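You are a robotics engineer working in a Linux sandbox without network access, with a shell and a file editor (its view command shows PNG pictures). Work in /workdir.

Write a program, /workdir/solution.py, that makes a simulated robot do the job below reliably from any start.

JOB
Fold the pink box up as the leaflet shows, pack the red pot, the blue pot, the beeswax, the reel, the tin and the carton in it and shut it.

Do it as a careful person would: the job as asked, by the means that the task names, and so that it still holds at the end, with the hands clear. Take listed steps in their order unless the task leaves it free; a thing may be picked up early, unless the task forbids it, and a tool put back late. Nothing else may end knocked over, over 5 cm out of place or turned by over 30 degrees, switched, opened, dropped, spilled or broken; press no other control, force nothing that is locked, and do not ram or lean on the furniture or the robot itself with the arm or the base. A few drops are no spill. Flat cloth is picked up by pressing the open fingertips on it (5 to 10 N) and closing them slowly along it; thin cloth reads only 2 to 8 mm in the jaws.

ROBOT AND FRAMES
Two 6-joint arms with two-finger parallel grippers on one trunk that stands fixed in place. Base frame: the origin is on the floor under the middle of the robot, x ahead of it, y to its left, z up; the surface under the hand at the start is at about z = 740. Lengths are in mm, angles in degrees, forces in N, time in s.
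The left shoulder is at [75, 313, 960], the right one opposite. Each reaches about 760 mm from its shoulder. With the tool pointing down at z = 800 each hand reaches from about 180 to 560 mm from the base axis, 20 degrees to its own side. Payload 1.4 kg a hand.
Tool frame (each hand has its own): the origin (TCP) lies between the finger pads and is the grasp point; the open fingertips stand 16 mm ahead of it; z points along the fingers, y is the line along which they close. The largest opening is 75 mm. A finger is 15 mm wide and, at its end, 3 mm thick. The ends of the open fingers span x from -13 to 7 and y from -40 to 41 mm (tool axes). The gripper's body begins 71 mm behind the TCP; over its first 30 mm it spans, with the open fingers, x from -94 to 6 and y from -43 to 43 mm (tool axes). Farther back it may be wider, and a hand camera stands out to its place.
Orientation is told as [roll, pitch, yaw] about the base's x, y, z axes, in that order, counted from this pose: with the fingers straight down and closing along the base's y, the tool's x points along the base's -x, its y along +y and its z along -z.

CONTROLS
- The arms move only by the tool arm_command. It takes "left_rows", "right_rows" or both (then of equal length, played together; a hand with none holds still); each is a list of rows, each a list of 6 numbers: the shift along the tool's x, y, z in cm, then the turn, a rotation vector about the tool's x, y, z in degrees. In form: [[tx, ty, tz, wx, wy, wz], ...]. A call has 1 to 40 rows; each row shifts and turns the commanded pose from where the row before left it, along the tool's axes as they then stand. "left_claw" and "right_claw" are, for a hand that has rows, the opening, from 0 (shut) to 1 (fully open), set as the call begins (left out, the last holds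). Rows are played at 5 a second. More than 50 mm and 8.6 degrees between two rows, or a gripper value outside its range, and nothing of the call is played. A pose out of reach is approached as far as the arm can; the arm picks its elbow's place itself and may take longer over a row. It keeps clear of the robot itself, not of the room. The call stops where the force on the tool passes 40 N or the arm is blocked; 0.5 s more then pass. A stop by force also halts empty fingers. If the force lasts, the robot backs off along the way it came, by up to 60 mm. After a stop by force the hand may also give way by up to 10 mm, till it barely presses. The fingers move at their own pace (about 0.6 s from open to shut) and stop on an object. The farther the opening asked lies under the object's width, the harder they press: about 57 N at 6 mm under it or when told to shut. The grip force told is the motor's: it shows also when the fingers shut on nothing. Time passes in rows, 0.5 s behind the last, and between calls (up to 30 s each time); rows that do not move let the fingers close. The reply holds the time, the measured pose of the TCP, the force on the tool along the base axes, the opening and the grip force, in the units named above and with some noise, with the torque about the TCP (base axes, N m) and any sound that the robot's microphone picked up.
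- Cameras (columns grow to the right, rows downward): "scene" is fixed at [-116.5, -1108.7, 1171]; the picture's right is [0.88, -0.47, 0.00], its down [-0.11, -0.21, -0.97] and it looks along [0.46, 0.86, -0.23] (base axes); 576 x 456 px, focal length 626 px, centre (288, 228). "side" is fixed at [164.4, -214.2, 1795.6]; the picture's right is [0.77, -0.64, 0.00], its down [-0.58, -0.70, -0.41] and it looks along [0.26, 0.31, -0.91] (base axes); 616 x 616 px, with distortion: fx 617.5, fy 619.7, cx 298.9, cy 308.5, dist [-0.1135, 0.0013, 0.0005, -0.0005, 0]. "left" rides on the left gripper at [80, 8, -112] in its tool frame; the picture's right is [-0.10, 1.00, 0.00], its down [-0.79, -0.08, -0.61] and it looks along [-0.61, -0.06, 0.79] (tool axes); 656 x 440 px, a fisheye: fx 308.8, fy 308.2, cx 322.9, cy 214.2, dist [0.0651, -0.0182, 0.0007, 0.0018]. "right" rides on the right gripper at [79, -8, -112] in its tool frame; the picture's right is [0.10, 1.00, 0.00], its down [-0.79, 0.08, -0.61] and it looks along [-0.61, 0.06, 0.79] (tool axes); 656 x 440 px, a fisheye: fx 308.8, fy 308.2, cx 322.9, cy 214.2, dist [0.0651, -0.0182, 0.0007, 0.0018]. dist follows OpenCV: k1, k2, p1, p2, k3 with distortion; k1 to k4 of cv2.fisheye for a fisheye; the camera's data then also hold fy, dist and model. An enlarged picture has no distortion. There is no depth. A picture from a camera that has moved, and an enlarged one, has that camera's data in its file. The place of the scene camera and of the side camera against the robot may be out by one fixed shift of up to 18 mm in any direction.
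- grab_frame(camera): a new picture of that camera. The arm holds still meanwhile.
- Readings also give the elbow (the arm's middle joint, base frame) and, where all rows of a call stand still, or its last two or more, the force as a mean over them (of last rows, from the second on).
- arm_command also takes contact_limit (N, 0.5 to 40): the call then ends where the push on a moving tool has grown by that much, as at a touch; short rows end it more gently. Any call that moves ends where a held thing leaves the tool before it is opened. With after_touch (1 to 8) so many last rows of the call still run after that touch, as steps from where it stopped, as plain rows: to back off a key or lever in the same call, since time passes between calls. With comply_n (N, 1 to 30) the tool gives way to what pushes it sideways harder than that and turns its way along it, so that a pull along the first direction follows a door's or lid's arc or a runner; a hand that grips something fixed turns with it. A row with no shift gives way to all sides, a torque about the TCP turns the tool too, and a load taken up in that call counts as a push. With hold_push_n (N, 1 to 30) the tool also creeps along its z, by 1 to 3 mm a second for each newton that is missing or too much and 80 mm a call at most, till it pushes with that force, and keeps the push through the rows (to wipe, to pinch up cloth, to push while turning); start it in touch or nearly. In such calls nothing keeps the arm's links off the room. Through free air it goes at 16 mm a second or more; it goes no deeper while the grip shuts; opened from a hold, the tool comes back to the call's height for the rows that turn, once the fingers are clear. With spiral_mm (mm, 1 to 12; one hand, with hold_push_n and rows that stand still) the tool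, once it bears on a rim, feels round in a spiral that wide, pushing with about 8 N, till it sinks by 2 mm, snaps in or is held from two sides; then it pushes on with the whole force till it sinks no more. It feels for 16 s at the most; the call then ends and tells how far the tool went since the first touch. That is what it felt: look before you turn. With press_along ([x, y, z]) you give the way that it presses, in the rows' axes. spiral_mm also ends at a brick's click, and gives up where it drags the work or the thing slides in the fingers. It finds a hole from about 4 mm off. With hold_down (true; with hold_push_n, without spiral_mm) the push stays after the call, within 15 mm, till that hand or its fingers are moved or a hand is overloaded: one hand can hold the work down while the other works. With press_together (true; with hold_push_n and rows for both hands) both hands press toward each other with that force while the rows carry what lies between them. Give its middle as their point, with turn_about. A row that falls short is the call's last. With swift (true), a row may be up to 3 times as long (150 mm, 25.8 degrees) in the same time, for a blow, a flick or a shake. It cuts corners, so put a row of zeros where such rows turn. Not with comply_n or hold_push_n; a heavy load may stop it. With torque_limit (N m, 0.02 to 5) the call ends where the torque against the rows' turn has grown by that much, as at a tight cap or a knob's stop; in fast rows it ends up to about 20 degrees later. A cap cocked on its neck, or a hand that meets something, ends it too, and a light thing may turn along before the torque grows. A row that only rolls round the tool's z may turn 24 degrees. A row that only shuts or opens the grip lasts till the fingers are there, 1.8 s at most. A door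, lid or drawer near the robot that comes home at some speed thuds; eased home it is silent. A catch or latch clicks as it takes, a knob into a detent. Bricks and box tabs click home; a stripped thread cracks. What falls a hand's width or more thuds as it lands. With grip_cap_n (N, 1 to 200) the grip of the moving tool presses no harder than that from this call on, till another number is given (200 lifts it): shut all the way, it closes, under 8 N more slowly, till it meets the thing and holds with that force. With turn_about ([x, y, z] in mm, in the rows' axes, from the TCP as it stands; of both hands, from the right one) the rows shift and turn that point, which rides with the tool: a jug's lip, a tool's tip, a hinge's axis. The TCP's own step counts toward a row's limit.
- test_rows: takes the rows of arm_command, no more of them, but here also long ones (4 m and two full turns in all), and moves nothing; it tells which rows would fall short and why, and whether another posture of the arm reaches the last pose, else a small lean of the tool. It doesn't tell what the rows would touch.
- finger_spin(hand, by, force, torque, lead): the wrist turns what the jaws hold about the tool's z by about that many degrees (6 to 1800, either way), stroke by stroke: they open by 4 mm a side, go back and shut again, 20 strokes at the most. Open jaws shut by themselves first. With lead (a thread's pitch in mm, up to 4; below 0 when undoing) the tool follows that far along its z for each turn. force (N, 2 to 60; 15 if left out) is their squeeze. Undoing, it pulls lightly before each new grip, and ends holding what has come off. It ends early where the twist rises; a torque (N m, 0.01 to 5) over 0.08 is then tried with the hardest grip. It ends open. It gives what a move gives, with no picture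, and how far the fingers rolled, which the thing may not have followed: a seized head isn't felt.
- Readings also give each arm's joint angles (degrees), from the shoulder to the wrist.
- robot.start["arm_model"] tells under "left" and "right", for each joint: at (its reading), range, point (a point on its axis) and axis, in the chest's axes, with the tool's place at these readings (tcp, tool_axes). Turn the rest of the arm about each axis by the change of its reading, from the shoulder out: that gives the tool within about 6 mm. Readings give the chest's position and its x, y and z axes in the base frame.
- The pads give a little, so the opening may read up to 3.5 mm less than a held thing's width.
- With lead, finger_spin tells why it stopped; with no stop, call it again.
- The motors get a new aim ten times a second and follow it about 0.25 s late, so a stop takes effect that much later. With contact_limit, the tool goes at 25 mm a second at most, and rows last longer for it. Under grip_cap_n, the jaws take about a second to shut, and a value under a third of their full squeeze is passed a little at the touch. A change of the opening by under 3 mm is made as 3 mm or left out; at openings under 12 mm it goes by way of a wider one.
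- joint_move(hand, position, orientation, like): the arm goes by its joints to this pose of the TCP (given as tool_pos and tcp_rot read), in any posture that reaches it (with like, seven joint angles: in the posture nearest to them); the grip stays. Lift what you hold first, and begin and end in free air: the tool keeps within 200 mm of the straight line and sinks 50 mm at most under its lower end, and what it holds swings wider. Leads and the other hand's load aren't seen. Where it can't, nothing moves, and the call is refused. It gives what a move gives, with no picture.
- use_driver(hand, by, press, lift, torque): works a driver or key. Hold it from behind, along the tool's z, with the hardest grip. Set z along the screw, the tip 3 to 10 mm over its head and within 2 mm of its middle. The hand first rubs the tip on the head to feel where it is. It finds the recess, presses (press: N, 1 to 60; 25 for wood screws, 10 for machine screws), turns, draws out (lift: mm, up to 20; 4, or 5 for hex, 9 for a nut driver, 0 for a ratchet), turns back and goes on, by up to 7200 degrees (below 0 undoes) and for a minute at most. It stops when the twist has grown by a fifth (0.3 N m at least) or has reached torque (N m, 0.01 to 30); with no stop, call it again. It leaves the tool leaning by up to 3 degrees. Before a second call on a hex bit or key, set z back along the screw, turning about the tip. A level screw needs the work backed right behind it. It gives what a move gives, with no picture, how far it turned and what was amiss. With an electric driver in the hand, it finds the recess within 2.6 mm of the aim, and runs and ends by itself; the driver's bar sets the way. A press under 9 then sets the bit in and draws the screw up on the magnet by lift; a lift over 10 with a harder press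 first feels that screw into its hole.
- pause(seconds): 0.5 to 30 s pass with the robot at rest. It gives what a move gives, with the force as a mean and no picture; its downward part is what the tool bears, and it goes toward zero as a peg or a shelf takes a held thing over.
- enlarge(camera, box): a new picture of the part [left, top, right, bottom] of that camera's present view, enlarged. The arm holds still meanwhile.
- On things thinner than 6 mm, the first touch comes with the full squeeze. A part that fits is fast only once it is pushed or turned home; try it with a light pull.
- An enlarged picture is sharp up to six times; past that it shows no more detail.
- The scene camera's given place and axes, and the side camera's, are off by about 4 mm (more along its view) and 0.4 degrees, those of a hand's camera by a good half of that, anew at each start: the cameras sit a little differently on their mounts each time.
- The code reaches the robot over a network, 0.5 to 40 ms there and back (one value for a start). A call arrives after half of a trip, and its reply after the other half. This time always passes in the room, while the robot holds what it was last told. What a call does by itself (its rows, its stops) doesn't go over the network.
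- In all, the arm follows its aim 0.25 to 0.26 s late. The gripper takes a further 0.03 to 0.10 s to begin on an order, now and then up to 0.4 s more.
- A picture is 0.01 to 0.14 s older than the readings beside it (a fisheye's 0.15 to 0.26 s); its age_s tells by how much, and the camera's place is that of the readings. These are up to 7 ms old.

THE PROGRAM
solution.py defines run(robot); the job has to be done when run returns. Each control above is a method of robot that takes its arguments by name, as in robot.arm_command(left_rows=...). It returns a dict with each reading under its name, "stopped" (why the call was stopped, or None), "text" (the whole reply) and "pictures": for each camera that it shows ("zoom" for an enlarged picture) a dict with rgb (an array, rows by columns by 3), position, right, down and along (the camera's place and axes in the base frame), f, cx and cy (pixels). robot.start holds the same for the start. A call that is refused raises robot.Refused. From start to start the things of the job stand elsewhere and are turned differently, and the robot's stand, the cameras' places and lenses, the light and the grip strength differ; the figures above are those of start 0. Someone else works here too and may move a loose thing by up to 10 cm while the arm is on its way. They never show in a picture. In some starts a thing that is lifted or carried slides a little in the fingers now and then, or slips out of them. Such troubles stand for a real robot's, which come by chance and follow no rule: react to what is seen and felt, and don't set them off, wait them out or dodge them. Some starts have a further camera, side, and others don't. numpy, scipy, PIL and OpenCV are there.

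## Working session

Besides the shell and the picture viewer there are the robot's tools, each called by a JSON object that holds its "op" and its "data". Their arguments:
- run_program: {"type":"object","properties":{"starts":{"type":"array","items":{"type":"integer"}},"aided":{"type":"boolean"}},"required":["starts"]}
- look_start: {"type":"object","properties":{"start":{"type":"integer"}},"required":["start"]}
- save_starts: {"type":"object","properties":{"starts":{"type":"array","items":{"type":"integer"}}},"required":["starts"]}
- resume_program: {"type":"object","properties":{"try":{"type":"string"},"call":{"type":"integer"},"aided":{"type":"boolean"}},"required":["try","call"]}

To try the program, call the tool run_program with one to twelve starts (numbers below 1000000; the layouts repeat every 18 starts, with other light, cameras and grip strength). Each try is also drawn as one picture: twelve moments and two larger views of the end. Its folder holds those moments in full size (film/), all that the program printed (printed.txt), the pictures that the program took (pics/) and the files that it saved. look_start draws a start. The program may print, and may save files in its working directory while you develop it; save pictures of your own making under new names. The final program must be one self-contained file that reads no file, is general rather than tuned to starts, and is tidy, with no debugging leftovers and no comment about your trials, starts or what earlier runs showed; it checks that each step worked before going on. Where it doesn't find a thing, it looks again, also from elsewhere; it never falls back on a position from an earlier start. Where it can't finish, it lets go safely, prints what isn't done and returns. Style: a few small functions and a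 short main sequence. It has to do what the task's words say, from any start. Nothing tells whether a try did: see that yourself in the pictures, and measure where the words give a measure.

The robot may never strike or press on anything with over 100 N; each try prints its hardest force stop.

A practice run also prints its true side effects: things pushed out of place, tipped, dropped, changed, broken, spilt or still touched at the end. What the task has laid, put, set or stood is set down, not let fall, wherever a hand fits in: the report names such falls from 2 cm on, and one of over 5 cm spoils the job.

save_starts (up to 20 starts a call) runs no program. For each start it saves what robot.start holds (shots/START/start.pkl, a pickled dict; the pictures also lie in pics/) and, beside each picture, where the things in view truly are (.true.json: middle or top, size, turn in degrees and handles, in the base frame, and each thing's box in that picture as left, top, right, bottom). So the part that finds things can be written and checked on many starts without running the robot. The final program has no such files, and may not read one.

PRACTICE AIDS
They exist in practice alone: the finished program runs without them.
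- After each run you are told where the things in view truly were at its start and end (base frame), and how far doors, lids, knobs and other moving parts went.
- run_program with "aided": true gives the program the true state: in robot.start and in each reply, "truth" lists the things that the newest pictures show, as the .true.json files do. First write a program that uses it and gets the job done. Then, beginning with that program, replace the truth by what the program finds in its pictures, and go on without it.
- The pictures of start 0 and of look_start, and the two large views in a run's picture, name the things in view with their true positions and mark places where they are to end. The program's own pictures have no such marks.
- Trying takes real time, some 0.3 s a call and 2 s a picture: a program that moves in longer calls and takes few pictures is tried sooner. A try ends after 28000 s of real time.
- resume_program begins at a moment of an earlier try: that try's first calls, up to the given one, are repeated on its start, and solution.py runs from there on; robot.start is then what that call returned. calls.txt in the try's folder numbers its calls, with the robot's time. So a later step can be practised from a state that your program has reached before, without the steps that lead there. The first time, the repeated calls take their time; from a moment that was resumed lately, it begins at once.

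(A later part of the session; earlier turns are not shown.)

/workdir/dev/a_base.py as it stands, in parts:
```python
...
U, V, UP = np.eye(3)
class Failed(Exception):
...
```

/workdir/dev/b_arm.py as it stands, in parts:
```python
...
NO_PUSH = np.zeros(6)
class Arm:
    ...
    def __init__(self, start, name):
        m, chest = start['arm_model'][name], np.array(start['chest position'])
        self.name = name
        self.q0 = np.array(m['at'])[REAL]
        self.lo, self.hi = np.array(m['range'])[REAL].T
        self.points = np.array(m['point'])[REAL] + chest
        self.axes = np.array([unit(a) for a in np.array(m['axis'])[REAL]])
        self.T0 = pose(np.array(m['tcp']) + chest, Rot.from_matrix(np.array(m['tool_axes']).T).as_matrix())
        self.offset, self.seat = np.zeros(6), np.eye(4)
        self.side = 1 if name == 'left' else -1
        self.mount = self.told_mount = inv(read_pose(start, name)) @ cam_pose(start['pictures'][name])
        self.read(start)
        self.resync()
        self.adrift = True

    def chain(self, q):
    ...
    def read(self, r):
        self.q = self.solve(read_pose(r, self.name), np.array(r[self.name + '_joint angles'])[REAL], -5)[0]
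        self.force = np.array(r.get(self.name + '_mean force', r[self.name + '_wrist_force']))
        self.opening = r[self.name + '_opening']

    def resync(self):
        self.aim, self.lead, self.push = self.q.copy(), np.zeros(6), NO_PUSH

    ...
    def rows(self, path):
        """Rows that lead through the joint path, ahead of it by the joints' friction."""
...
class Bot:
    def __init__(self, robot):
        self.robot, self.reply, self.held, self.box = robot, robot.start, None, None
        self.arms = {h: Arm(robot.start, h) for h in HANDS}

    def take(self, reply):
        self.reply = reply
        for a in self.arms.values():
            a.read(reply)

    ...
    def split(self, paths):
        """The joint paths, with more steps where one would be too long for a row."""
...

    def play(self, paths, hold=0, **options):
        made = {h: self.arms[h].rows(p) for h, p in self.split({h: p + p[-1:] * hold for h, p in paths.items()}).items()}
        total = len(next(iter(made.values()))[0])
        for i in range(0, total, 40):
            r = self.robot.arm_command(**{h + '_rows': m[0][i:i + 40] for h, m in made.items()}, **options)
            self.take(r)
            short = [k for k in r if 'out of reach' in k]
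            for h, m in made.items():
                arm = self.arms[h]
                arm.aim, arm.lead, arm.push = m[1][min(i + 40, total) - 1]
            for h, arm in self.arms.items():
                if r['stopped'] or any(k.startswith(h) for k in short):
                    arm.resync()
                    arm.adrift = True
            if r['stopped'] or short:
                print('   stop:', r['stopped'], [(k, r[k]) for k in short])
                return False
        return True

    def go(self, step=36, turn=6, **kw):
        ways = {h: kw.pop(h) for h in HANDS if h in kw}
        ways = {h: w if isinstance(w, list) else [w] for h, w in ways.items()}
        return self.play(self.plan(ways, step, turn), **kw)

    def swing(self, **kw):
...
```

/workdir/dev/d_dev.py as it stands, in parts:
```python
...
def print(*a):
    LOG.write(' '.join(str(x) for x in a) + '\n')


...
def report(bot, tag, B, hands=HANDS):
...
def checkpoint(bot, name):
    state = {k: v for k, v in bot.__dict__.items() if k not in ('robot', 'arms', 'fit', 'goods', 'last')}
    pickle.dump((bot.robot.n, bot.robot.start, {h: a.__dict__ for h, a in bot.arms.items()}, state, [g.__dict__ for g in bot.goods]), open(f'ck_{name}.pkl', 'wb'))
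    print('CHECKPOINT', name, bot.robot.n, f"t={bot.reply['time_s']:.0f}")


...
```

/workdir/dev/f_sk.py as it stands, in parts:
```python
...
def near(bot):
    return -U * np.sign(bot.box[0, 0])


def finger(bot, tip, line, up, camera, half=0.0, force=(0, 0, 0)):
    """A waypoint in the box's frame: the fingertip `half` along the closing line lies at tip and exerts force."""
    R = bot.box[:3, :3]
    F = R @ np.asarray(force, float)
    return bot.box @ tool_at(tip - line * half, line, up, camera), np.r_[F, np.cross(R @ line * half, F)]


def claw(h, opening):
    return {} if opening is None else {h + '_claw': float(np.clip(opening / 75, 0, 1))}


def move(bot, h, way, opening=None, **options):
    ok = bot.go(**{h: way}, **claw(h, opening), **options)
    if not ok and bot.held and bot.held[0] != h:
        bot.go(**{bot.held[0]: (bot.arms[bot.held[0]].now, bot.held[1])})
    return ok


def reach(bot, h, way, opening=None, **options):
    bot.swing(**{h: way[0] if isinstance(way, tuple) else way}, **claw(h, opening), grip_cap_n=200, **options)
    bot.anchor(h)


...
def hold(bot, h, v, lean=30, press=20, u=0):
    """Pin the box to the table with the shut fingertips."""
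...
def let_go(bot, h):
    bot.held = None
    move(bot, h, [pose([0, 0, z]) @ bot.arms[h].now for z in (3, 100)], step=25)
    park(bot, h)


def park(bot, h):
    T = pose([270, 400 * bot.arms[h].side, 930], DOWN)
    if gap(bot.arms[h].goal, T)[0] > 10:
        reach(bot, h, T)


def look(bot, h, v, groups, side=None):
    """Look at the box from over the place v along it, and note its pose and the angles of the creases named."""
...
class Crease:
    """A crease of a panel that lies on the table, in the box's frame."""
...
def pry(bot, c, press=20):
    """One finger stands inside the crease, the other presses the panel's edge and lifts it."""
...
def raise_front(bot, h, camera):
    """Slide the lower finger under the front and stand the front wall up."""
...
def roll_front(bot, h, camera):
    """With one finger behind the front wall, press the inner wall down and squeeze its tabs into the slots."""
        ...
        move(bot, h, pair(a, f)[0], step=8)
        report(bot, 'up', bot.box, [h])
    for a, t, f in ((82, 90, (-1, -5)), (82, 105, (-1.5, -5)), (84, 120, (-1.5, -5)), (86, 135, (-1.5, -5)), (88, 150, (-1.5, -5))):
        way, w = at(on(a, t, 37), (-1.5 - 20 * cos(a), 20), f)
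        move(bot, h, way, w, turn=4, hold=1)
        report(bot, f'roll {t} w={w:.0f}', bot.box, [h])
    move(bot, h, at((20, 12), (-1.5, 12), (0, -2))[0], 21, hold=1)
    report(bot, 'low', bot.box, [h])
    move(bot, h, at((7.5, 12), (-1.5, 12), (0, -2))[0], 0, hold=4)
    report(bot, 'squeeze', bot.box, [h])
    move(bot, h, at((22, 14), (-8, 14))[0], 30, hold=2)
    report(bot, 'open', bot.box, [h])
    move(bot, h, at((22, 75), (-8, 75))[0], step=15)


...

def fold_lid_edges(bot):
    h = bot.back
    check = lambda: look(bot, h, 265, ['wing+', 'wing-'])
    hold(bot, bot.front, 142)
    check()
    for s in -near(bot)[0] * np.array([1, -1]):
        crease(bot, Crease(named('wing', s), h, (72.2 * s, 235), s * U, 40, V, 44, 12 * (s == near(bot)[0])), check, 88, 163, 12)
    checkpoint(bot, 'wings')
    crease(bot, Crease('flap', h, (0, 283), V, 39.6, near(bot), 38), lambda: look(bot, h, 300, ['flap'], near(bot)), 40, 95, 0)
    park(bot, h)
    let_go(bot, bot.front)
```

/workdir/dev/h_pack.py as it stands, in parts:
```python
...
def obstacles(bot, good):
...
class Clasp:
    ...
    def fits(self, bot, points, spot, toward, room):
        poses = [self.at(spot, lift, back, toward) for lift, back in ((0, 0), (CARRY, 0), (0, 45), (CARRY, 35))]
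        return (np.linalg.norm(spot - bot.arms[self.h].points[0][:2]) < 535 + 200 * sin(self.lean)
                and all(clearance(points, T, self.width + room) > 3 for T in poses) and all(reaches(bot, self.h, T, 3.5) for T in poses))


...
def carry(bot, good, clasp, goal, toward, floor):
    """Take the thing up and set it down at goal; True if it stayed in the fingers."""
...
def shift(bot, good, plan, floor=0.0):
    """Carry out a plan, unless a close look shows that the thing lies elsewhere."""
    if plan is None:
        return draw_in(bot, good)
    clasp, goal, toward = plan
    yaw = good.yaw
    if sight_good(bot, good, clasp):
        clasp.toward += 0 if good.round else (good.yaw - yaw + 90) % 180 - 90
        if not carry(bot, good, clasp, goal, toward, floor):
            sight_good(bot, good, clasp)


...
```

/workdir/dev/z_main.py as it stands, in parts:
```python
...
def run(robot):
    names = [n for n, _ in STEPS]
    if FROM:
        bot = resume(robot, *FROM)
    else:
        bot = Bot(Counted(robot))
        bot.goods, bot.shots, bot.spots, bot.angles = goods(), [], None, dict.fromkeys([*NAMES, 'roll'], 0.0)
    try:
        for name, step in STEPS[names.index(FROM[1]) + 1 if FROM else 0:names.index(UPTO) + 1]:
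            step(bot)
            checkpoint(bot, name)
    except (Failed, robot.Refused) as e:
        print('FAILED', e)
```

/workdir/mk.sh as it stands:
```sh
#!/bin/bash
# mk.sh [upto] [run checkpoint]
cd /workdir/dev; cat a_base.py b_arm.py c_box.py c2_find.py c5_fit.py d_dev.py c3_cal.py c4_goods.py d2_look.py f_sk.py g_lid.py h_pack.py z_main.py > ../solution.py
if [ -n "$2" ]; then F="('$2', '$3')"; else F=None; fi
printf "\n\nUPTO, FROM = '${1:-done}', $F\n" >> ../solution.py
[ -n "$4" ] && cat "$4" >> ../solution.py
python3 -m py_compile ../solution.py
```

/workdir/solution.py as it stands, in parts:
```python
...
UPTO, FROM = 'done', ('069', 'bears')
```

View /workdir/pics/m1.png

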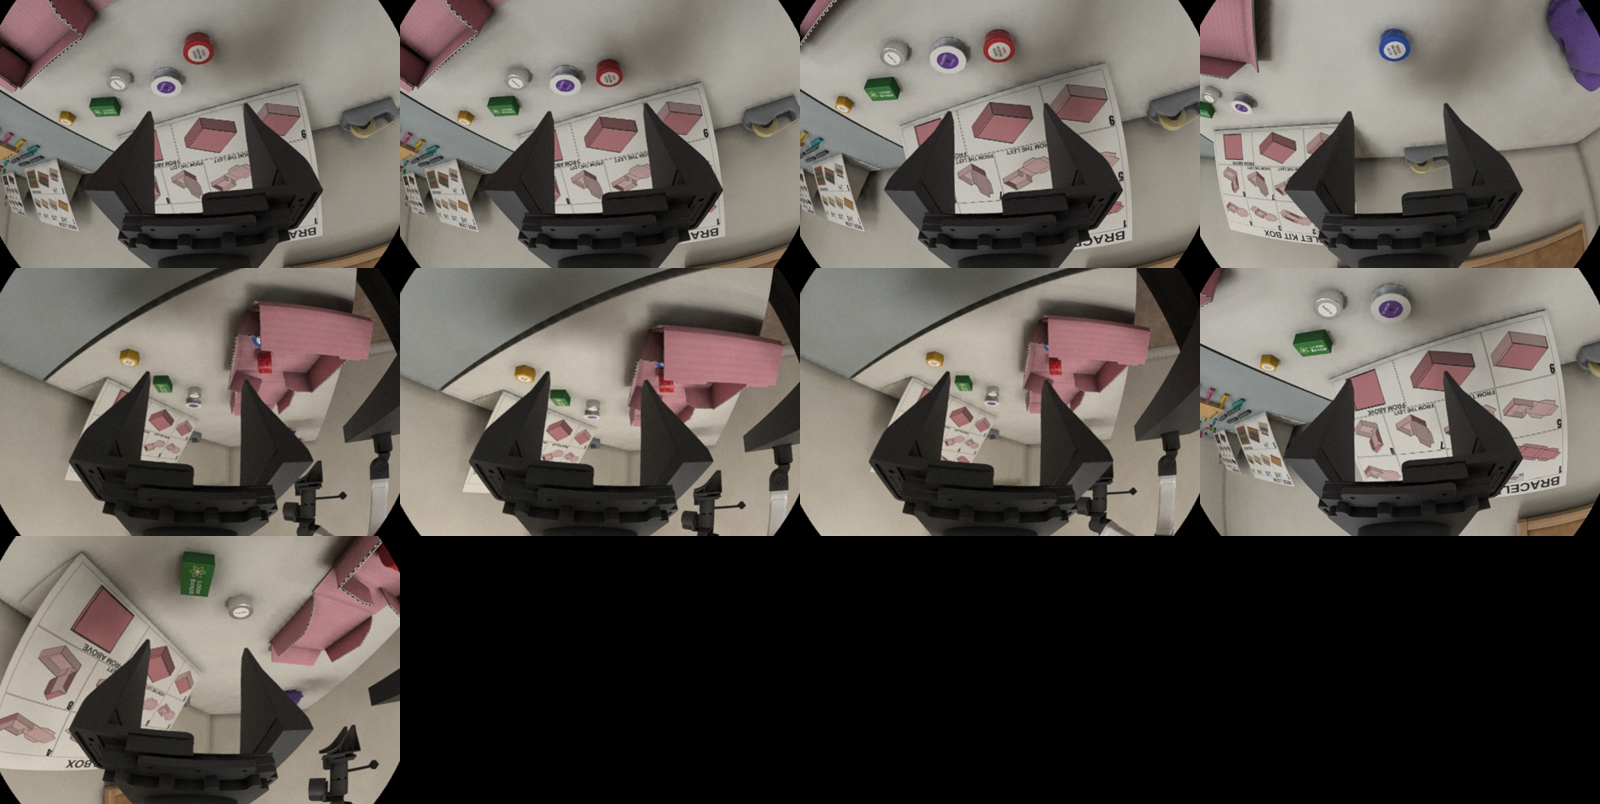

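```bash
cd /workdir; head -c 600 runs/070_start0/calls.txt; echo; grep -c . runs/070_start0/calls.txt; grep -n -i -E 'click|heard|thud' runs/070_start0/*.txt | head; grep -l -i click runs/*/log.txt runs/*/printed.txt | tail -5; grep -h -i -B6 click $(grep -l -i click runs/*/log.txt | tail -1) | cut -c1-250 | head -30
```

```text
1 5.5 s arm_command
2 6.2 s joint_move
3 7.0 s joint_move
4 7.0 s grab_frame
5 7.8 s grab_frame
6 12.1 s arm_command
7 12.1 s grab_frame
8 13.1 s grab_frame
9 18.1 s arm_command
10 18.1 s grab_frame
11 18.8 s grab_frame
12 22.9 s arm_command
13 22.9 s grab_frame
14 23.8 s grab_frame
15 26.8 s arm_command
16 26.8 s grab_frame
17 27.7 s grab_frame
18 33.3 s arm_command
19 33.3 s grab_frame
20 33.3 s grab_frame
21 43.1 s arm_command
22 44.9 s arm_command
23 44.9 s grab_frame
24 46.1 s arm_command
25 48.0 s arm_command
26 50.9 s arm_command
27 52.3 s arm_command
28 54.1 s arm_command
29 55.8 s arm
501
runs/048_start7/log.txt
runs/049_start7/log.txt
seated r (-7,-82,41) d(-7,-5,-11) e(-13,14,-3) F(-1,-1,-30) o60 | [379, -60, 741, 4] fear-=89.6 front=89.6 inner=89.3 side-=89.2 top=89.9 heard: click, click
{'heard': 'click, click'}
```

View /workdir/runs/070_start0/film.png

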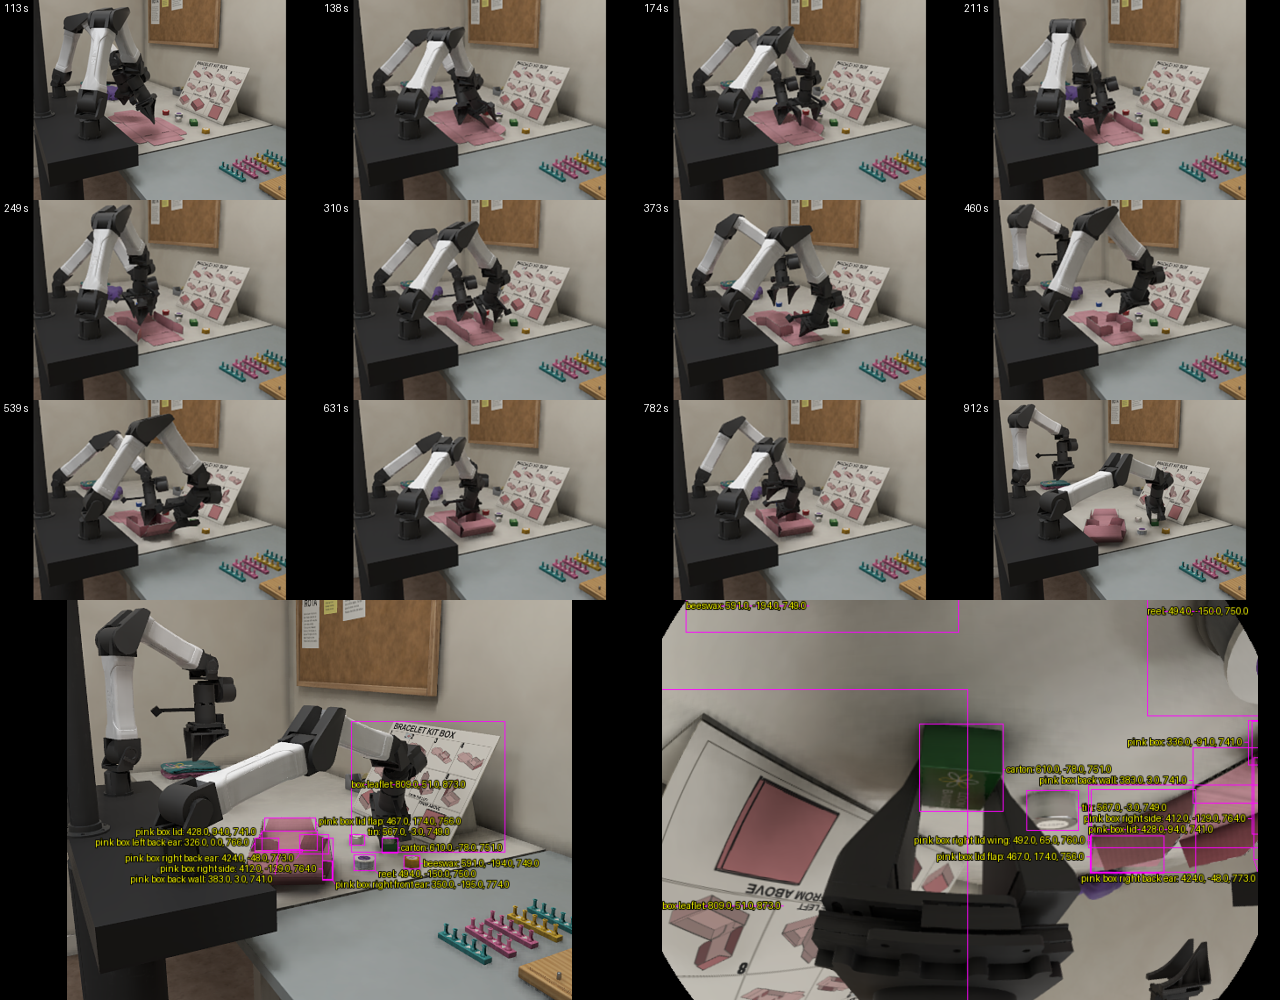

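```bash
cd /workdir; for r in 044 045 046 047 048 049; do echo == $r; grep -h -E '^(roll 1[35]|low|squeeze|open|seated|press|  )' runs/${r}_start7/log.txt | cut -c1-230 | tail -9; done
```

```text
== 044
  sweep (1,0,-0) r (-37,-45,39) d(0,-0,-1) e(-0,1,-1) F(4,2,-1) o74 | [385, -60, 741, 3] side-=92.4
  sweep (3,-0,-1) r (-22,-45,37) d(3,-0,-1) e(-2,-7,2) F(6,2,-0) o75 | [385, -60, 741, 3] side-=114.1
  sweep (3,0,-2) r (-14,-46,33) d(3,-0,-1) e(0,-9,2) F(5,1,-1) o75 | [385, -60, 741, 3] side-=128.7
  sweep (3,0,-2) r (-10,-46,28) d(1,-1,-0) e(0,-7,-0) F(5,2,-2) o75 | [385, -60, 741, 3] side-=137.1
   look t=217 (385.0, -60.0, 741.0, 3.0, 0) fear+=-19 side+=88 bear-=-40 side-=93 bear+=-14 fear-=-40
   look t=232 (385.0, -60.0, 741.0, 3.0, 0) fear+=-19 side+=88 bear-=-40 side-=93 bear+=-14 fear-=-40
   look t=252 (385.0, -60.0, 741.0, 3.0, 0) fear+=80 side+=88 bear-=-40 side-=93 bear+=-14 fear-=-40
   look t=286 (384.0, -60.0, 741.0, 3.0, 0) top=1 fear+=80 side+=88 bear-=-40 side-=92 bear+=-14 fear-=79
   look t=306 (384.0, -60.0, 742.0, 3.0, 0) top=1 fear+=80 side+=88 bear-=-40 side-=92 bear+=80 fear-=79
== 045
   look t=306 (384.0, -60.0, 741.0, 3.0, 0) top=1 fear+=80 side+=88 bear-=-40 side-=92 bear+=79 fear-=79
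   look t=332 (380.0, -59.0, 742.0, 4.0, 0) top=1 fear+=80 side+=88 bear-=-40 side-=92 bear+=79 fear-=79
   look t=360 (380.0, -59.0, 741.0, 4.0, 0) inner=8 fear+=80 side+=88 bear-=80 side-=92 bear+=79 fear-=79
   look t=374 (380.0, -59.0, 741.0, 4.0, 0) front=36 top=1 inner=11 fear+=80 side+=84 bear-=80 side-=84 bear+=79 fear-=79
roll 135 w=35 r (-6,-83,2) d(-6,-13,-24) e(-39,-1,7) F(1,-4,-7) o35 | [380, -59, 741, 4] fear+=89.5 fear-=89.5 front=88.7 inner=70.3 top=90.9
roll 150 w=27 r (-7,-76,-3) d(-7,-5,-24) e(-9,11,3) F(0,-1,-13) o28 | [380, -60, 741, 4] fear+=89.5 fear-=89.5 front=88.7 inner=71.8 top=89.9
squeeze 20 r (-7,-72,-2) d(-7,1,-14) e(19,20,2) F(2,3,-12) o24 | [380, -60, 741, 4] fear+=89.6 fear-=89.6 front=89.2 inner=73.4 top=88.4
squeeze 9 r (-6,-80,-1) d(-6,-2,-13) e(6,9,7) F(-2,-0,-11) o9 | [380, -60, 741, 4] fear+=89.6 fear-=89.6 front=89.9 inner=108.1 top=72.2
   look t=400 (303.0, -253.0, 875.0, -2.0, 0) front=90 top=73 inner=107 fear+=90 side+=84 back=-3 bear-=80 side-=84 bear+=24 fear-=90
== 046
squeeze 20 r (-7,-71,-2) d(-7,2,-14) e(26,21,3) F(2,4,-11) o25 | [380, -60, 741, 4] fear+=89.5 fear-=89.5 front=88.7 inner=63.8 side-=90.0 top=95.6
squeeze 9 r (-7,-75,-1) d(-7,3,-13) e(25,13,6) F(-3,1,-12) o18 | [380, -60, 741, 4] fear+=89.6 fear-=89.6 front=89.1 inner=91.7 top=76.8
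open 13 r (-7,-76,-0) d(-0,-0,-2) e(6,-0,1) F(-1,1,-5) o16 | [380, -60, 741, 4] fear+=89.6 fear-=89.6 front=89.0 inner=96.4 top=74.4
open 0 r (-7,-76,-0) d(-0,-1,-2) e(6,1,1) F(0,1,-5) o16 | [380, -60, 741, 4] fear+=89.6 fear-=89.6 front=89.0 inner=96.6 top=74.2
open 13 r (-7,-76,-0) d(-0,-0,-2) e(6,-0,1) F(-2,1,-6) o16 | [380, -60, 741, 4] fear+=89.6 fear-=89.6 front=89.1 inner=97.8 top=73.6
open 0 r (-7,-76,-0) d(-0,-1,-2) e(5,-0,1) F(-0,1,-6) o16 | [380, -60, 741, 4] fear+=89.6 fear-=89.6 front=89.1 inner=98.1 top=73.4
open 16 r (-7,-76,-0) d(-0,-1,-2) e(4,-0,-0) F(-1,0,-6) o16 | [380, -60, 741, 4] fear+=89.6 fear-=89.6 front=89.1 inner=98.1 top=73.4
open 25 r (-7,-80,-0) d(-0,-4,-2) e(-1,2,-1) F(-1,1,-5) o25 | [380, -60, 741, 4] fear+=89.6 fear-=89.6 front=89.1 inner=98.1 top=73.4
open 40 r (-7,-86,0) d(-1,-11,-2) e(-17,2,-3) F(-2,2,-6) o40 | [380, -60, 741, 4] fear+=89.6 fear-=89.6 front=89.0 inner=97.5 top=73.7
== 047
open g2 r (-6,-73,1) d(-6,-1,-2) e(-2,11,-1) F(4,1,-1) o22 | [380, -60, 741, 4] fear+=89.5 fear-=89.5 front=88.5 inner=86.3 top=78.8
squeeze g35 r (-6,-81,3) d(-6,-2,-4) e(-6,6,4) F(-4,-2,-0) o9 | [380, -60, 741, 4] fear+=89.6 fear-=89.6 front=90.0 inner=111.1 top=69.0
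squeeze g36 r (-6,-81,3) d(-6,-2,-4) e(-6,6,4) F(-3,-2,0) o9 | [380, -60, 741, 4] fear+=89.6 fear-=89.6 front=90.0 inner=111.1 top=69.0
open g0 r (-4,-78,6) d(-4,-2,-1) e(-4,6,-0) F(1,1,1) o13 | [380, -60, 741, 4] fear+=89.6 fear-=89.6 front=89.7 inner=107.5 top=69.8
open g0 r (-2,-76,7) d(-2,-3,0) e(-2,3,-5) F(2,1,-0) o20 | [380, -60, 741, 4] fear+=89.6 fear-=89.6 front=89.7 inner=107.4 top=69.8
open g0 r (-1,-65,7) d(-1,-1,0) e(-3,2,-2) F(3,2,-1) o40 | [380, -60, 741, 4] fear+=89.6 fear-=89.6 front=89.7 inner=107.4 top=69.8
== 048
squeeze 18 g13 r (-3,-79,16) d(-3,-0,-0) e(0,3,1) F(-2,-1,-0) o14 | [380, -60, 741, 4] fear-=89.6 front=90.0 inner=100.2 side-=89.9 top=71.5
open g0 r (1,-76,19) d(1,-3,3) e(-0,-2,-3) F(3,2,-0) o20 | [380, -60, 741, 4] fear-=89.6 front=89.8 inner=108.9 side-=89.9 top=69.6
squeeze 25 g29 r (2,-81,19) d(2,-2,3) e(-3,-6,1) F(-2,-1,-1) o9 | [380, -60, 741, 4] fear-=89.6 front=90.0 inner=105.0 side-=88.8 top=75.3
open g0 r (2,-75,20) d(2,-2,4) e(-4,-3,-2) F(2,2,-1) o20 | [379, -60, 741, 4] fear-=89.6 front=89.6 inner=103.1 side-=88.8 top=75.8
open g0 r (-0,-66,60) d(-0,-3,0) e(-5,3,-5) F(-0,0,1) o40 | [379, -60, 741, 4] fear-=89.6 front=89.6 inner=103.0 side-=88.8 top=75.9
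press 8 g0 r (-3,-79,50) d(-3,-2,-2) e(-4,5,-1) F(0,-0,-10) o60 | [379, -60, 741, 4] fear-=89.6 front=89.5 inner=98.1 side-=88.8 top=80.9 heard: click, click
press 16 g0 r (-3,-80,48) d(-3,-2,-4) e(-5,6,-1) F(-1,-1,-18) o60 | [379, -60, 741, 4] fear-=89.6 front=89.5 inner=95.9 side-=88.8 top=83.2
press 24 g0 r (-5,-80,46) d(-5,-3,-7) e(-6,9,-2) F(0,-1,-26) o60 | [379, -60, 741, 4] fear-=89.6 front=89.5 inner=90.0 side-=89.2 top=89.2
press 30 g0 r (-7,-81,41) d(-7,-4,-11) e(-10,15,-2) F(-1,-1,-31) o60 | [379, -60, 741, 4] fear-=89.6 front=89.5 inner=89.2 side-=89.2 top=89.9
== 049
  sweep (7,-2,-6) l (-31,247,32) d(-14,7,5) e(13,30,-3) F(10,-4,-12) o75 | [373, -57, 742, 1] wing-=77.7
  sweep (6,-1,-8) l (-20,243,20) d(-7,3,-3) e(4,17,-6) F(7,-3,-6) o75 | [373, -57, 742, 1] wing-=100.4
   look t=562 (373.0, -56.0, 742.0, 0.0, 0) front=89 top=90 inner=89 wing+=96 fear+=90 side+=89 bear-=80 side-=89 bear+=79 fear-=90 wing-=52
  sweep (3,0,0) l (-45,240,30) d(1,0,1) e(-0,-1,-2) F(3,-0,-1) o75 | [373, -56, 742, 0] wing-=77.1
  sweep (4,-0,-1) l (-35,241,31) d(-1,1,-2) e(3,2,-0) F(6,-2,-1) o75 | [373, -56, 742, 0] wing-=91.9
  sweep (4,-0,-1) l (-31,242,30) d(-6,2,-1) e(3,15,1) F(5,1,-1) o75 | [373, -56, 742, 0] wing-=98.5
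  sweep (5,-0,-3) l (-22,242,27) d(-4,2,-0) e(2,11,-1) F(3,-2,-2) o75 | [373, -56, 742, 0] wing-=117.8
  sweep (5,-0,-4) l (-15,242,23) d(-3,2,-1) e(2,5,-1) F(5,-2,-3) o75 | [373, -56, 742, 0] wing-=134.9
   look t=577 (373.0, -56.0, 742.0, 0.0, 0) front=89 top=90 inner=89 wing+=96 fear+=90 side+=89 bear-=80 side-=89 bear+=79 fear-=90 wing-=98
```

```bash
cd /workdir; python3 - <<'E'
p='/workdir/dev/b_arm.py'; s=open(p).read()
a=s.index('    def play(self'); b=s.index('    def go(self')
s=s[:a]+'''    def play(self, paths, hold=0, **options):
        """Play joint paths; False if force or reach stopped them. A stop slackens both arms, so a hand that holds the box presses anew."""
        paths = {h: p + p[-1:] * hold for h, p in paths.items()}
        while all(paths.values()):
            paths = self.split(paths)
            made = {h: self.arms[h].rows(p[:40]) for h, p in paths.items()}
            r = self.robot.arm_command(**{h + '_rows': rows for h, (rows, _) in made.items()}, **options)
            self.take(r)
            stop, short = r['stopped'] or '', [k for k in r if 'out of reach' in k]
            for h, arm in self.arms.items():
                if stop or any(k.startswith(h) for k in short):
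                    arm.resync()
                elif h in made:
                    arm.aim, arm.lead, arm.push = made[h][1][-1]
            if stop or short: print('   stop:', stop[:70], [(k, r[k]) for k in short])
            if stop and self.held and self.held[0] not in paths:
                self.go(**{self.held[0]: (self.arms[self.held[0]].now, self.held[1])})
            slip = re.search(r'row (\\d+).*left the tool', stop)
            if (stop or short) and not slip:
                return False
            paths = {h: p[int(slip[1]) if slip else 40:] for h, p in paths.items()}
        return True

'''+s[b:]
s=s.replace("""        self.resync()
        self.adrift = True
""","        self.resync()\n")
s=s.replace("self.aim, self.lead, self.push = self.q.copy(), np.zeros(6), NO_PUSH","self.aim, self.lead, self.push, self.adrift = self.q.copy(), np.zeros(6), NO_PUSH, True")
s=s.replace("self.robot, self.reply, self.held, self.box = robot, robot.start, None, None","self.robot, self.reply, self.held, self.box, self.clicks = robot, robot.start, None, None, 0")
s=s.replace("        self.reply = reply\n","        self.reply = reply\n        self.clicks += reply.get('heard', '').count('click')\n")
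open(p,'w').write(s)
p='/workdir/dev/a_base.py'; s=open(p).read()
s="import re\n"+s
open(p,'w').write(s)
p='/workdir/dev/f_sk.py'; s=open(p).read()
s=s.replace('''    ok = bot.go(**{h: way}, **claw(h, opening), **options)
    if not ok and bot.held and bot.held[0] != h:
        bot.go(**{bot.held[0]: (bot.arms[bot.held[0]].now, bot.held[1])})
    return ok
''','''    return bot.go(**{h: way}, **claw(h, opening), **options)
''')
a=s.index("    move(bot, h, at((7.5, 12)"); b=s.index('def fold_lid_edges')
s=s[:a]+'''    lock_front(bot, h, camera)


def lock_front(bot, h, camera):
    """Squeeze the two walls together, and stroke the inner one down so that its tabs enter the slots."""
    at = lambda z, f=0, v=-78.5: finger(bot, np.array([0, v, z]), V, UP, camera, 0, -f * UP)
    move(bot, h, at(19), 0, hold=4)
    report(bot, 'squeeze', bot.box, [h])
    move(bot, h, at(19, 15), 0, hold=1, grip_cap_n=20)
    report(bot, 'stroke', bot.box, [h])
    move(bot, h, at(12, 27), hold=2)
    report(bot, 'stroke', bot.box, [h])
    move(bot, h, at(12))
    move(bot, h, at(14, 0, -74), 30, hold=2, grip_cap_n=200)
    report(bot, 'open', bot.box, [h])
    move(bot, h, at(75, 0, -74), step=15)


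def seat_front(bot, h):
    """Press on the top of the rolled wall till its tabs are home."""
    on = lambda z, f=0: finger(bot, np.array([0, -75, z]), U, UP, -V, 0, -f * UP)
    reach(bot, h, on(75), 60)
    move(bot, h, [on(58), on(53), on(48), on(48, 28)], hold=2, step=10)
    report(bot, 'seated', bot.box, [h])
    move(bot, h, [on(52), on(90)])


def fold_front(bot):
    h, clicks = bot.front, bot.clicks
    if not bot.held: hold(bot, bot.back, 20, 20)
    for _ in range(12):
        look(bot, h, -120, ['front roll'], near(bot))
        if bot.angles['roll'] > 168 and bot.clicks > clicks:
            park(bot, h)
            return let_go(bot, bot.back)
        if bot.angles['roll'] > 160:
            move(bot, h, [finger(bot, np.array([0, -74, z]), V, UP, near(bot)) for z in (75, 19)], 30, step=15)
            lock_front(bot, h, near(bot))
            seat_front(bot, h)
        elif bot.angles['front'] > 30:
            checkpoint(bot, 'raised')
            roll_front(bot, h, near(bot))
            seat_front(bot, h)
        elif bot.angles['front'] + bot.angles['roll'] > 7:
            raise_front(bot, h, near(bot))
        else:
            pry(bot, Crease('roll', h, (0, -129.5), -V, 53.2, near(bot), 36), 18)
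    raise Failed('the front wall is not locked')


'''+s[b:]
open(p,'w').write(s)
p='/workdir/dev/z_main.py'; s=open(p).read()
s=s.replace("names.index(FROM[1]) + 1 if FROM else 0","names.index({'raised': 'bears', 'wings': 'tray'}.get(FROM[1], FROM[1])) + 1 if FROM else 0")
open(p,'w').write(s)
E
sed -n '/look 1 /,/CHECKPOINT raised/p' runs/070_start0/log.txt | grep -E '^(roll|edge|front)' | cut -c1-170; ./mk.sh tray 070 raised
```

```text
rolled 9 r (-3,-154,7) d(-3,-6,-0) e(-9,13,-2) F(1,4,-19) o55 | [390, -34, 741, 0] inner=7.7 top=8.0
rolled 19 r (-3,-153,11) d(-3,-7,-0) e(-12,12,-3) F(1,2,-18) o51 | [390, -34, 741, 0] inner=13.1 top=12.9
rolled 28 r (-3,-152,14) d(-3,-9,-0) e(-17,11,-4) F(-0,2,-17) o47 | [390, -34, 741, 0] inner=21.2 top=14.7
rolled 9 r (-2,-154,7) d(-2,-7,-0) e(-12,9,-2) F(1,3,-20) o55 | [390, -34, 741, 0] inner=13.6 top=9.7
rolled 19 r (-3,-155,11) d(-3,-10,-0) e(-25,10,-3) F(-1,3,-19) o47 | [390, -34, 741, 0] inner=21.6 top=12.5
rolled 28 r (-2,-153,14) d(-2,-12,1) e(-24,8,-6) F(1,5,-20) o46 | [390, -34, 741, 0] inner=32.1
edge r (1,-159,31) d(1,-12,1) e(-19,8,-15) F(-1,8,-6) o75 | [390, -34, 741, 0] inner=11.8 top=1.7
front r (-3,-138,54) d(-3,3,-0) e(7,10,0) F(-3,2,3) o75 | [390, -34, 741, 0] front=9.2 inner=16.3 top=7.2
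front r (-0,-123,60) d(-0,-6,-4) e(-8,4,-4) F(-2,5,2) o75 | [390, -34, 741, 0] front=16.2 inner=20.0 top=10.4
front r (2,-98,60) d(2,-11,-3) e(-24,-0,-11) F(-1,6,1) o75 | [390, -34, 741, 0] front=36.1 inner=13.4 top=7.0
front r (3,-64,76) d(3,1,10) e(-0,-7,-8) F(-2,3,-2) o75 | [390, -34, 741, 0] front=80.5 top=4.7
front rest r (-1,-179,84) d(-1,1,-3) e(2,4,1) F(3,-1,0) o75 | [390, -34, 741, 0] 
edge r (1,-160,30) d(1,-13,1) e(-19,4,-14) F(-1,8,-7) o75 | [390, -34, 741, 0] front=33.5
front r (-4,-137,56) d(-4,4,2) e(12,12,-0) F(-0,-0,2) o75 | [390, -34, 741, 0] 
front r (-1,-113,67) d(-1,4,3) e(12,5,1) F(-2,1,2) o75 | [390, -34, 741, 0] 
front r (1,-89,72) d(0,-3,8) e(9,8,-13) F(-1,5,-2) o75 | [390, -34, 741, 0] front=51.9
front r (-0,-56,84) d(-0,9,18) e(26,3,-3) F(-1,3,-3) o75 | [390, -34, 741, 0] front=90.6
front rest r (-2,-179,84) d(-2,1,-3) e(1,1,2) F(2,-1,0) o75 | [390, -34, 741, 0] 
```

{"op": "resume_program", "data": {"try": "070_start0", "call": 309, "aided": true}}

```text
start 0: the program ran to its end; ended at 611 s after 29 calls; force stops 0; side effects: none; picture: runs/071_start0/film.png
truly, at the start (base frame, mm): pink box middle [386.0, -24.0, 741.0], turned 5.0 degrees; red pot middle [537.0, 235.0, 751.0], turned -177.0 degrees; pink box inside top [386.0, -22.0, 743.0], turned 5.0 degrees; blue pot middle [512.0, 352.0, 751.0], turned 20.0 degrees; beeswax middle [591.0, -194.0, 749.0], turned 19.0 degrees; reel middle [608.0, 58.0, 750.0], turned 126.0 degrees; tin middle [535.0, 51.0, 749.0], turned -180.0 degrees; carton middle [607.0, -77.0, 750.0], turned 64.0 degrees; purple t-shirt middle [447.0, 669.0, 765.0], its own corners (two of the hem, then the upper outer ends) [[380.0, 667.0, 742.0], [446.0, 644.0, 767.0],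 [424.0, 749.0, 741.0], [426.0, 591.0, 741.0]], the middle of its top edge [517.0, 741.0, 741.0], 20% lying open; teal peg bar middle [436.0, -528.0, 753.0], turned -87.0 degrees; pink peg bar middle [486.0, -532.0, 753.0], turned 88.0 degrees; pink box lid flap middle [360.0, 277.0, 741.0], turned to 0.0 degrees (shut 90.0, open 0.0); pink peg bar middle [536.0, -528.0, 753.0], turned -89.0 degrees; pink box inner wall middle [400.0, -183.0, 741.0], turned to 0.0 degrees (shut 90.0, open 0.0); pink box left front ear middle [295.0, -139.0, 741.0], turned to -0.0 degrees (shut 90.0, open 0.0); pink box wall top middle [398.0, -156.0, 741.0], turned to -0.0 degrees (shut 90.0, open 0.0)
truly, at the end (base frame, mm): pink box middle [389.0, -34.0, 741.0], turned 0.0 degrees; red pot middle [570.0, 128.0, 751.0], turned 172.0 degrees; pink box inside top [389.0, -32.0, 743.0], turned 0.0 degrees; blue pot middle [512.0, 352.0, 751.0], turned 20.0 degrees; beeswax middle [591.0, -194.0, 749.0], turned 19.0 degrees; reel middle [608.0, 58.0, 750.0], turned 126.0 degrees; tin middle [567.0, -3.0, 749.0], turned 176.0 degrees; carton middle [607.0, -77.0, 750.0], turned 64.0 degrees; pink box lid flap middle [392.0, 268.0, 742.0], turned to 0.2 degrees (shut 90.0, open 0.0); teal peg bar middle [436.0, -528.0, 753.0], turned -87.0 degrees; pink box left lid wing middle [300.0, 176.0, 742.0], turned to 0.6 degrees (shut 90.0, open 0.0); pink peg bar middle [486.0, -532.0, 753.0], turned 88.0 degrees; pink box lid middle [391.0, 172.0, 742.0], turned to -0.1 degrees (shut 90.0, open 0.0); pink box left front ear middle [342.0, -112.0, 765.0], turned to 89.6 degrees (shut 90.0, open 0.0); pink box wall top middle [389.0, -113.0, 790.0], turned to 88.6 degrees (shut 90.0, open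 0.0); pink peg bar middle [536.0, -528.0, 753.0], turned -89.0 degrees
truly, parts that move: pink box lid flap turns from 90 (shut) to 0 (open) degrees: 0 at the start, 0 to 0.2 on the way, 0.2 at the end; pink box inner wall turns from 90 (shut) to 0 (open) degrees: 0 at the start, 0 to 110.3 on the way, 90.5 at the end; pink box left front ear turns from 90 (shut) to 0 (open) degrees: -0 at the start, -0 to 92.9 on the way, 89.6 at the end; pink box wall top turns from 90 (shut) to 0 (open) degrees: -0 at the start, -0 to 97.3 on the way, 88.6 at the end; pink box left lid wing turns from 90 (shut) to 0 (open) degrees: 0.6 at the start, 0.6 to 0.6 on the way, 0.6 at the end; pink box lid turns from 90 (shut) to 0 (open) degrees: 0 at the start, -0.1 to 0 on the way, -0.1 at the end; pink box left back ear turns from 90 (shut) to 0 (open) degrees: 91.9 at the start, 91.8 to 91.9 on the way, 91.8 at the end; pink box right back ear turns from 90 (shut) to 0 (open) degrees: 92 at the start, 91.9 to 92 on the way, 91.9 at the end
```

```bash
cd /workdir; cat runs/071_start0/log.txt | cut -c1-200 | tail -n +8
```

```text
roll 90 w=55 r (-2,-69,36) d(-2,-2,-5) e(1,9,-2) F(-1,0,-5) o55 | [390, -34, 741, 0] inner=35.1 top=50.5
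roll 105 w=49 r (-1,-70,31) d(-1,-4,-5) e(-6,5,-3) F(-1,-0,-3) o50 | [390, -34, 741, 0] top=70.3
roll 120 w=42 r (-1,-72,23) d(-1,-6,-6) e(-11,3,-4) F(0,-0,-3) o43 | [390, -34, 741, 0] side-=89.9 top=93.9
roll 135 w=35 r (-1,-70,19) d(-1,-3,-6) e(-3,8,-2) F(2,0,-4) o35 | [390, -34, 741, 0] fear+=89.9 fear-=90.0 front=88.3 inner=42.0 top=97.3
roll 150 w=27 r (-1,-72,14) d(-1,-2,-7) e(-1,6,-2) F(1,0,-4) o27 | [390, -34, 741, 0] inner=56.6
low r (-1,-73,14) d(-1,-0,2) e(7,7,-1) F(4,3,-4) o22 | [390, -34, 741, 0] inner=68.7 top=91.4
squeeze r (-1,-80,16) d(-1,-2,-3) e(1,9,0) F(-5,-3,3) o8 | [390, -34, 741, 0] inner=110.3 top=69.8
stroke r (-1,-81,14) d(-1,-2,-5) e(2,5,0) F(-3,-1,-12) o9 | [390, -34, 741, 0] 
stroke r (-6,-83,7) d(-6,-4,-5) e(-4,14,1) F(-0,-0,-30) o9 | [390, -34, 741, 0] inner=100.0 top=80.5 heard: click, click
open r (-3,-77,12) d(-3,-3,-2) e(-2,7,-3) F(3,2,-1) o30 | [390, -34, 741, 0] 
   stop:  [('right hand out of reach, approached as far as the arm can', 'row 14 (row 14: the arm would meet the other arm; short by 4.0 mm and 1.0 degrees)')]
seated r (-1,-77,50) d(0,0,0) e(0,0,0) F(-1,-1,-18) o60 | [390, -34, 741, 0] inner=90.7 top=88.5
   look 2 t=599 wrong=0.021 (392,-30,-0) (390,-34,741,0,0) front=89.4/89 roll=179.7/179
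CHECKPOINT tray 338 t=611
```

```bash
cd /workdir; python3 - <<'E'
p='/workdir/dev/h_pack.py'; s=open(p).read()
s=s.replace("        if not carry(bot, good, clasp, goal, toward, floor):","        if clasp.fits(bot, obstacles(bot, good), good.spot, clasp.toward, 14) and not carry(bot, good, clasp, goal, toward, floor):")
open(p,'w').write(s)
p='/workdir/dev/f_sk.py'; s=open(p).read()
s=s.replace("on(48, 28)]","on(48, 22)]")
open(p,'w').write(s)
E
./mk.sh done 071 tray
```

```text
(no output)
```

{"op": "resume_program", "data": {"try": "071_start0", "call": 338, "aided": true}}

```text
start 0: the program ran to its end; ended at 1064 s after 258 calls; force stops 0; side effects: kit box lid is still touched; picture: runs/072_start0/film.png
truly, at the start (base frame, mm): pink box middle [386.0, -24.0, 741.0], turned 5.0 degrees; red pot middle [537.0, 235.0, 751.0], turned -177.0 degrees; pink box inside top [386.0, -22.0, 743.0], turned 5.0 degrees; blue pot middle [512.0, 352.0, 751.0], turned 20.0 degrees; beeswax middle [591.0, -194.0, 749.0], turned 19.0 degrees; reel middle [608.0, 58.0, 750.0], turned 126.0 degrees; tin middle [535.0, 51.0, 749.0], turned -180.0 degrees; carton middle [607.0, -77.0, 750.0], turned 64.0 degrees; purple t-shirt middle [447.0, 669.0, 765.0], its own corners (two of the hem, then the upper outer ends) [[380.0, 667.0, 742.0], [446.0, 644.0, 767.0], [424.0, 749.0, 741.0], [426.0, 591.0, 741.0]], the middle of its top edge [517.0, 741.0, 741.0], 20% lying open; teal peg bar middle [436.0, -528.0, 753.0], turned -87.0 degrees; pink peg bar middle [486.0, -532.0, 753.0], turned 88.0 degrees; pink box lid flap middle [360.0, 277.0, 741.0], turned to 0.0 degrees (shut 90.0, open 0.0); pink peg bar middle [536.0, -528.0, 753.0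], turned -89.0 degrees; pink box inner wall middle [400.0, -183.0, 741.0], turned to 0.0 degrees (shut 90.0, open 0.0); pink box left front ear middle [295.0, -139.0, 741.0], turned to -0.0 degrees (shut 90.0, open 0.0); pink box wall top middle [398.0, -156.0, 741.0], turned to -0.0 degrees (shut 90.0, open 0.0)
truly, at the end (base frame, mm): pink box middle [405.0, 62.0, 741.0], turned 100.0 degrees; red pot middle [351.0, 81.0, 754.0], turned -58.0 degrees; pink box inside top [403.0, 62.0, 743.0], turned 100.0 degrees; blue pot middle [362.0, 18.0, 754.0], turned 170.0 degrees; beeswax middle [392.0, -41.0, 756.0], turned -9.0 degrees; reel middle [492.0, -318.0, 750.0], turned 51.0 degrees; tin middle [567.0, -3.0, 749.0], turned 176.0 degrees; carton middle [518.0, -145.0, 750.0], turned 77.0 degrees; pink box right side middle [392.0, 138.0, 766.0], turned to 89.1 degrees (shut 90.0, open 0.0); pink box wall top middle [482.0, 76.0, 790.0], turned to 86.8 degrees (shut 90.0, open 0.0); pink box right back ear middle [320.0, 98.0, 766.0], turned to 91.3 degrees (shut 90.0, open 0.0); pink box inner wall middle [478.0, 75.0, 766.0], turned to 92.3 degrees (shut 90.0, open 0.0); pink box left lid wing middle [246.0, -38.0, 830.0], turned to 93.0 degrees (shut 90.0, open 0.0); pink box front wall middle [485.0, 76.0, 766.0], turned to 89.4 degrees (shut 90.0, open 0.0); pink box left side middle [418.0, -13.0, 766.0], turned to 91.6 degrees (shut 90.0, open 0.0); pink box right lid wing middle [222.0, 102.0, 830.0], turned to 94.7 degrees (shut 90.0, open 0.0)
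truly, parts that move: pink box lid flap turns from 90 (shut) to 0 (open) degrees: 0 at the start, 0 to 101.1 on the way, 49.8 at the end; pink box inner wall turns from 90 (shut) to 0 (open) degrees: 0 at the start, 0 to 110.3 on the way, 92.3 at the end; pink box left front ear turns from 90 (shut) to 0 (open) degrees: -0 at the start, -0 to 92.9 on the way, 89.6 at the end; pink box wall top turns from 90 (shut) to 0 (open) degrees: -0 at the start, -0 to 97.3 on the way, 86.8 at the end; pink box left back ear turns from 90 (shut) to 0 (open) degrees: 91.8 at the start, 87.5 to 101.4 on the way, 87.5 at the end; pink box right back ear turns from 90 (shut) to 0 (open) degrees: 91.9 at the start, 91.3 to 91.9 on the way, 91.3 at the end; pink box left side turns from 90 (shut) to 0 (open) degrees: 86.8 at the start, 86.8 to 91.7 on the way, 91.6 at the end; pink box back wall turns from 90 (shut) to 0 (open) degrees: 0.2 at the start, -0.2 to 29.7 on the way, 29.2 at the end
```

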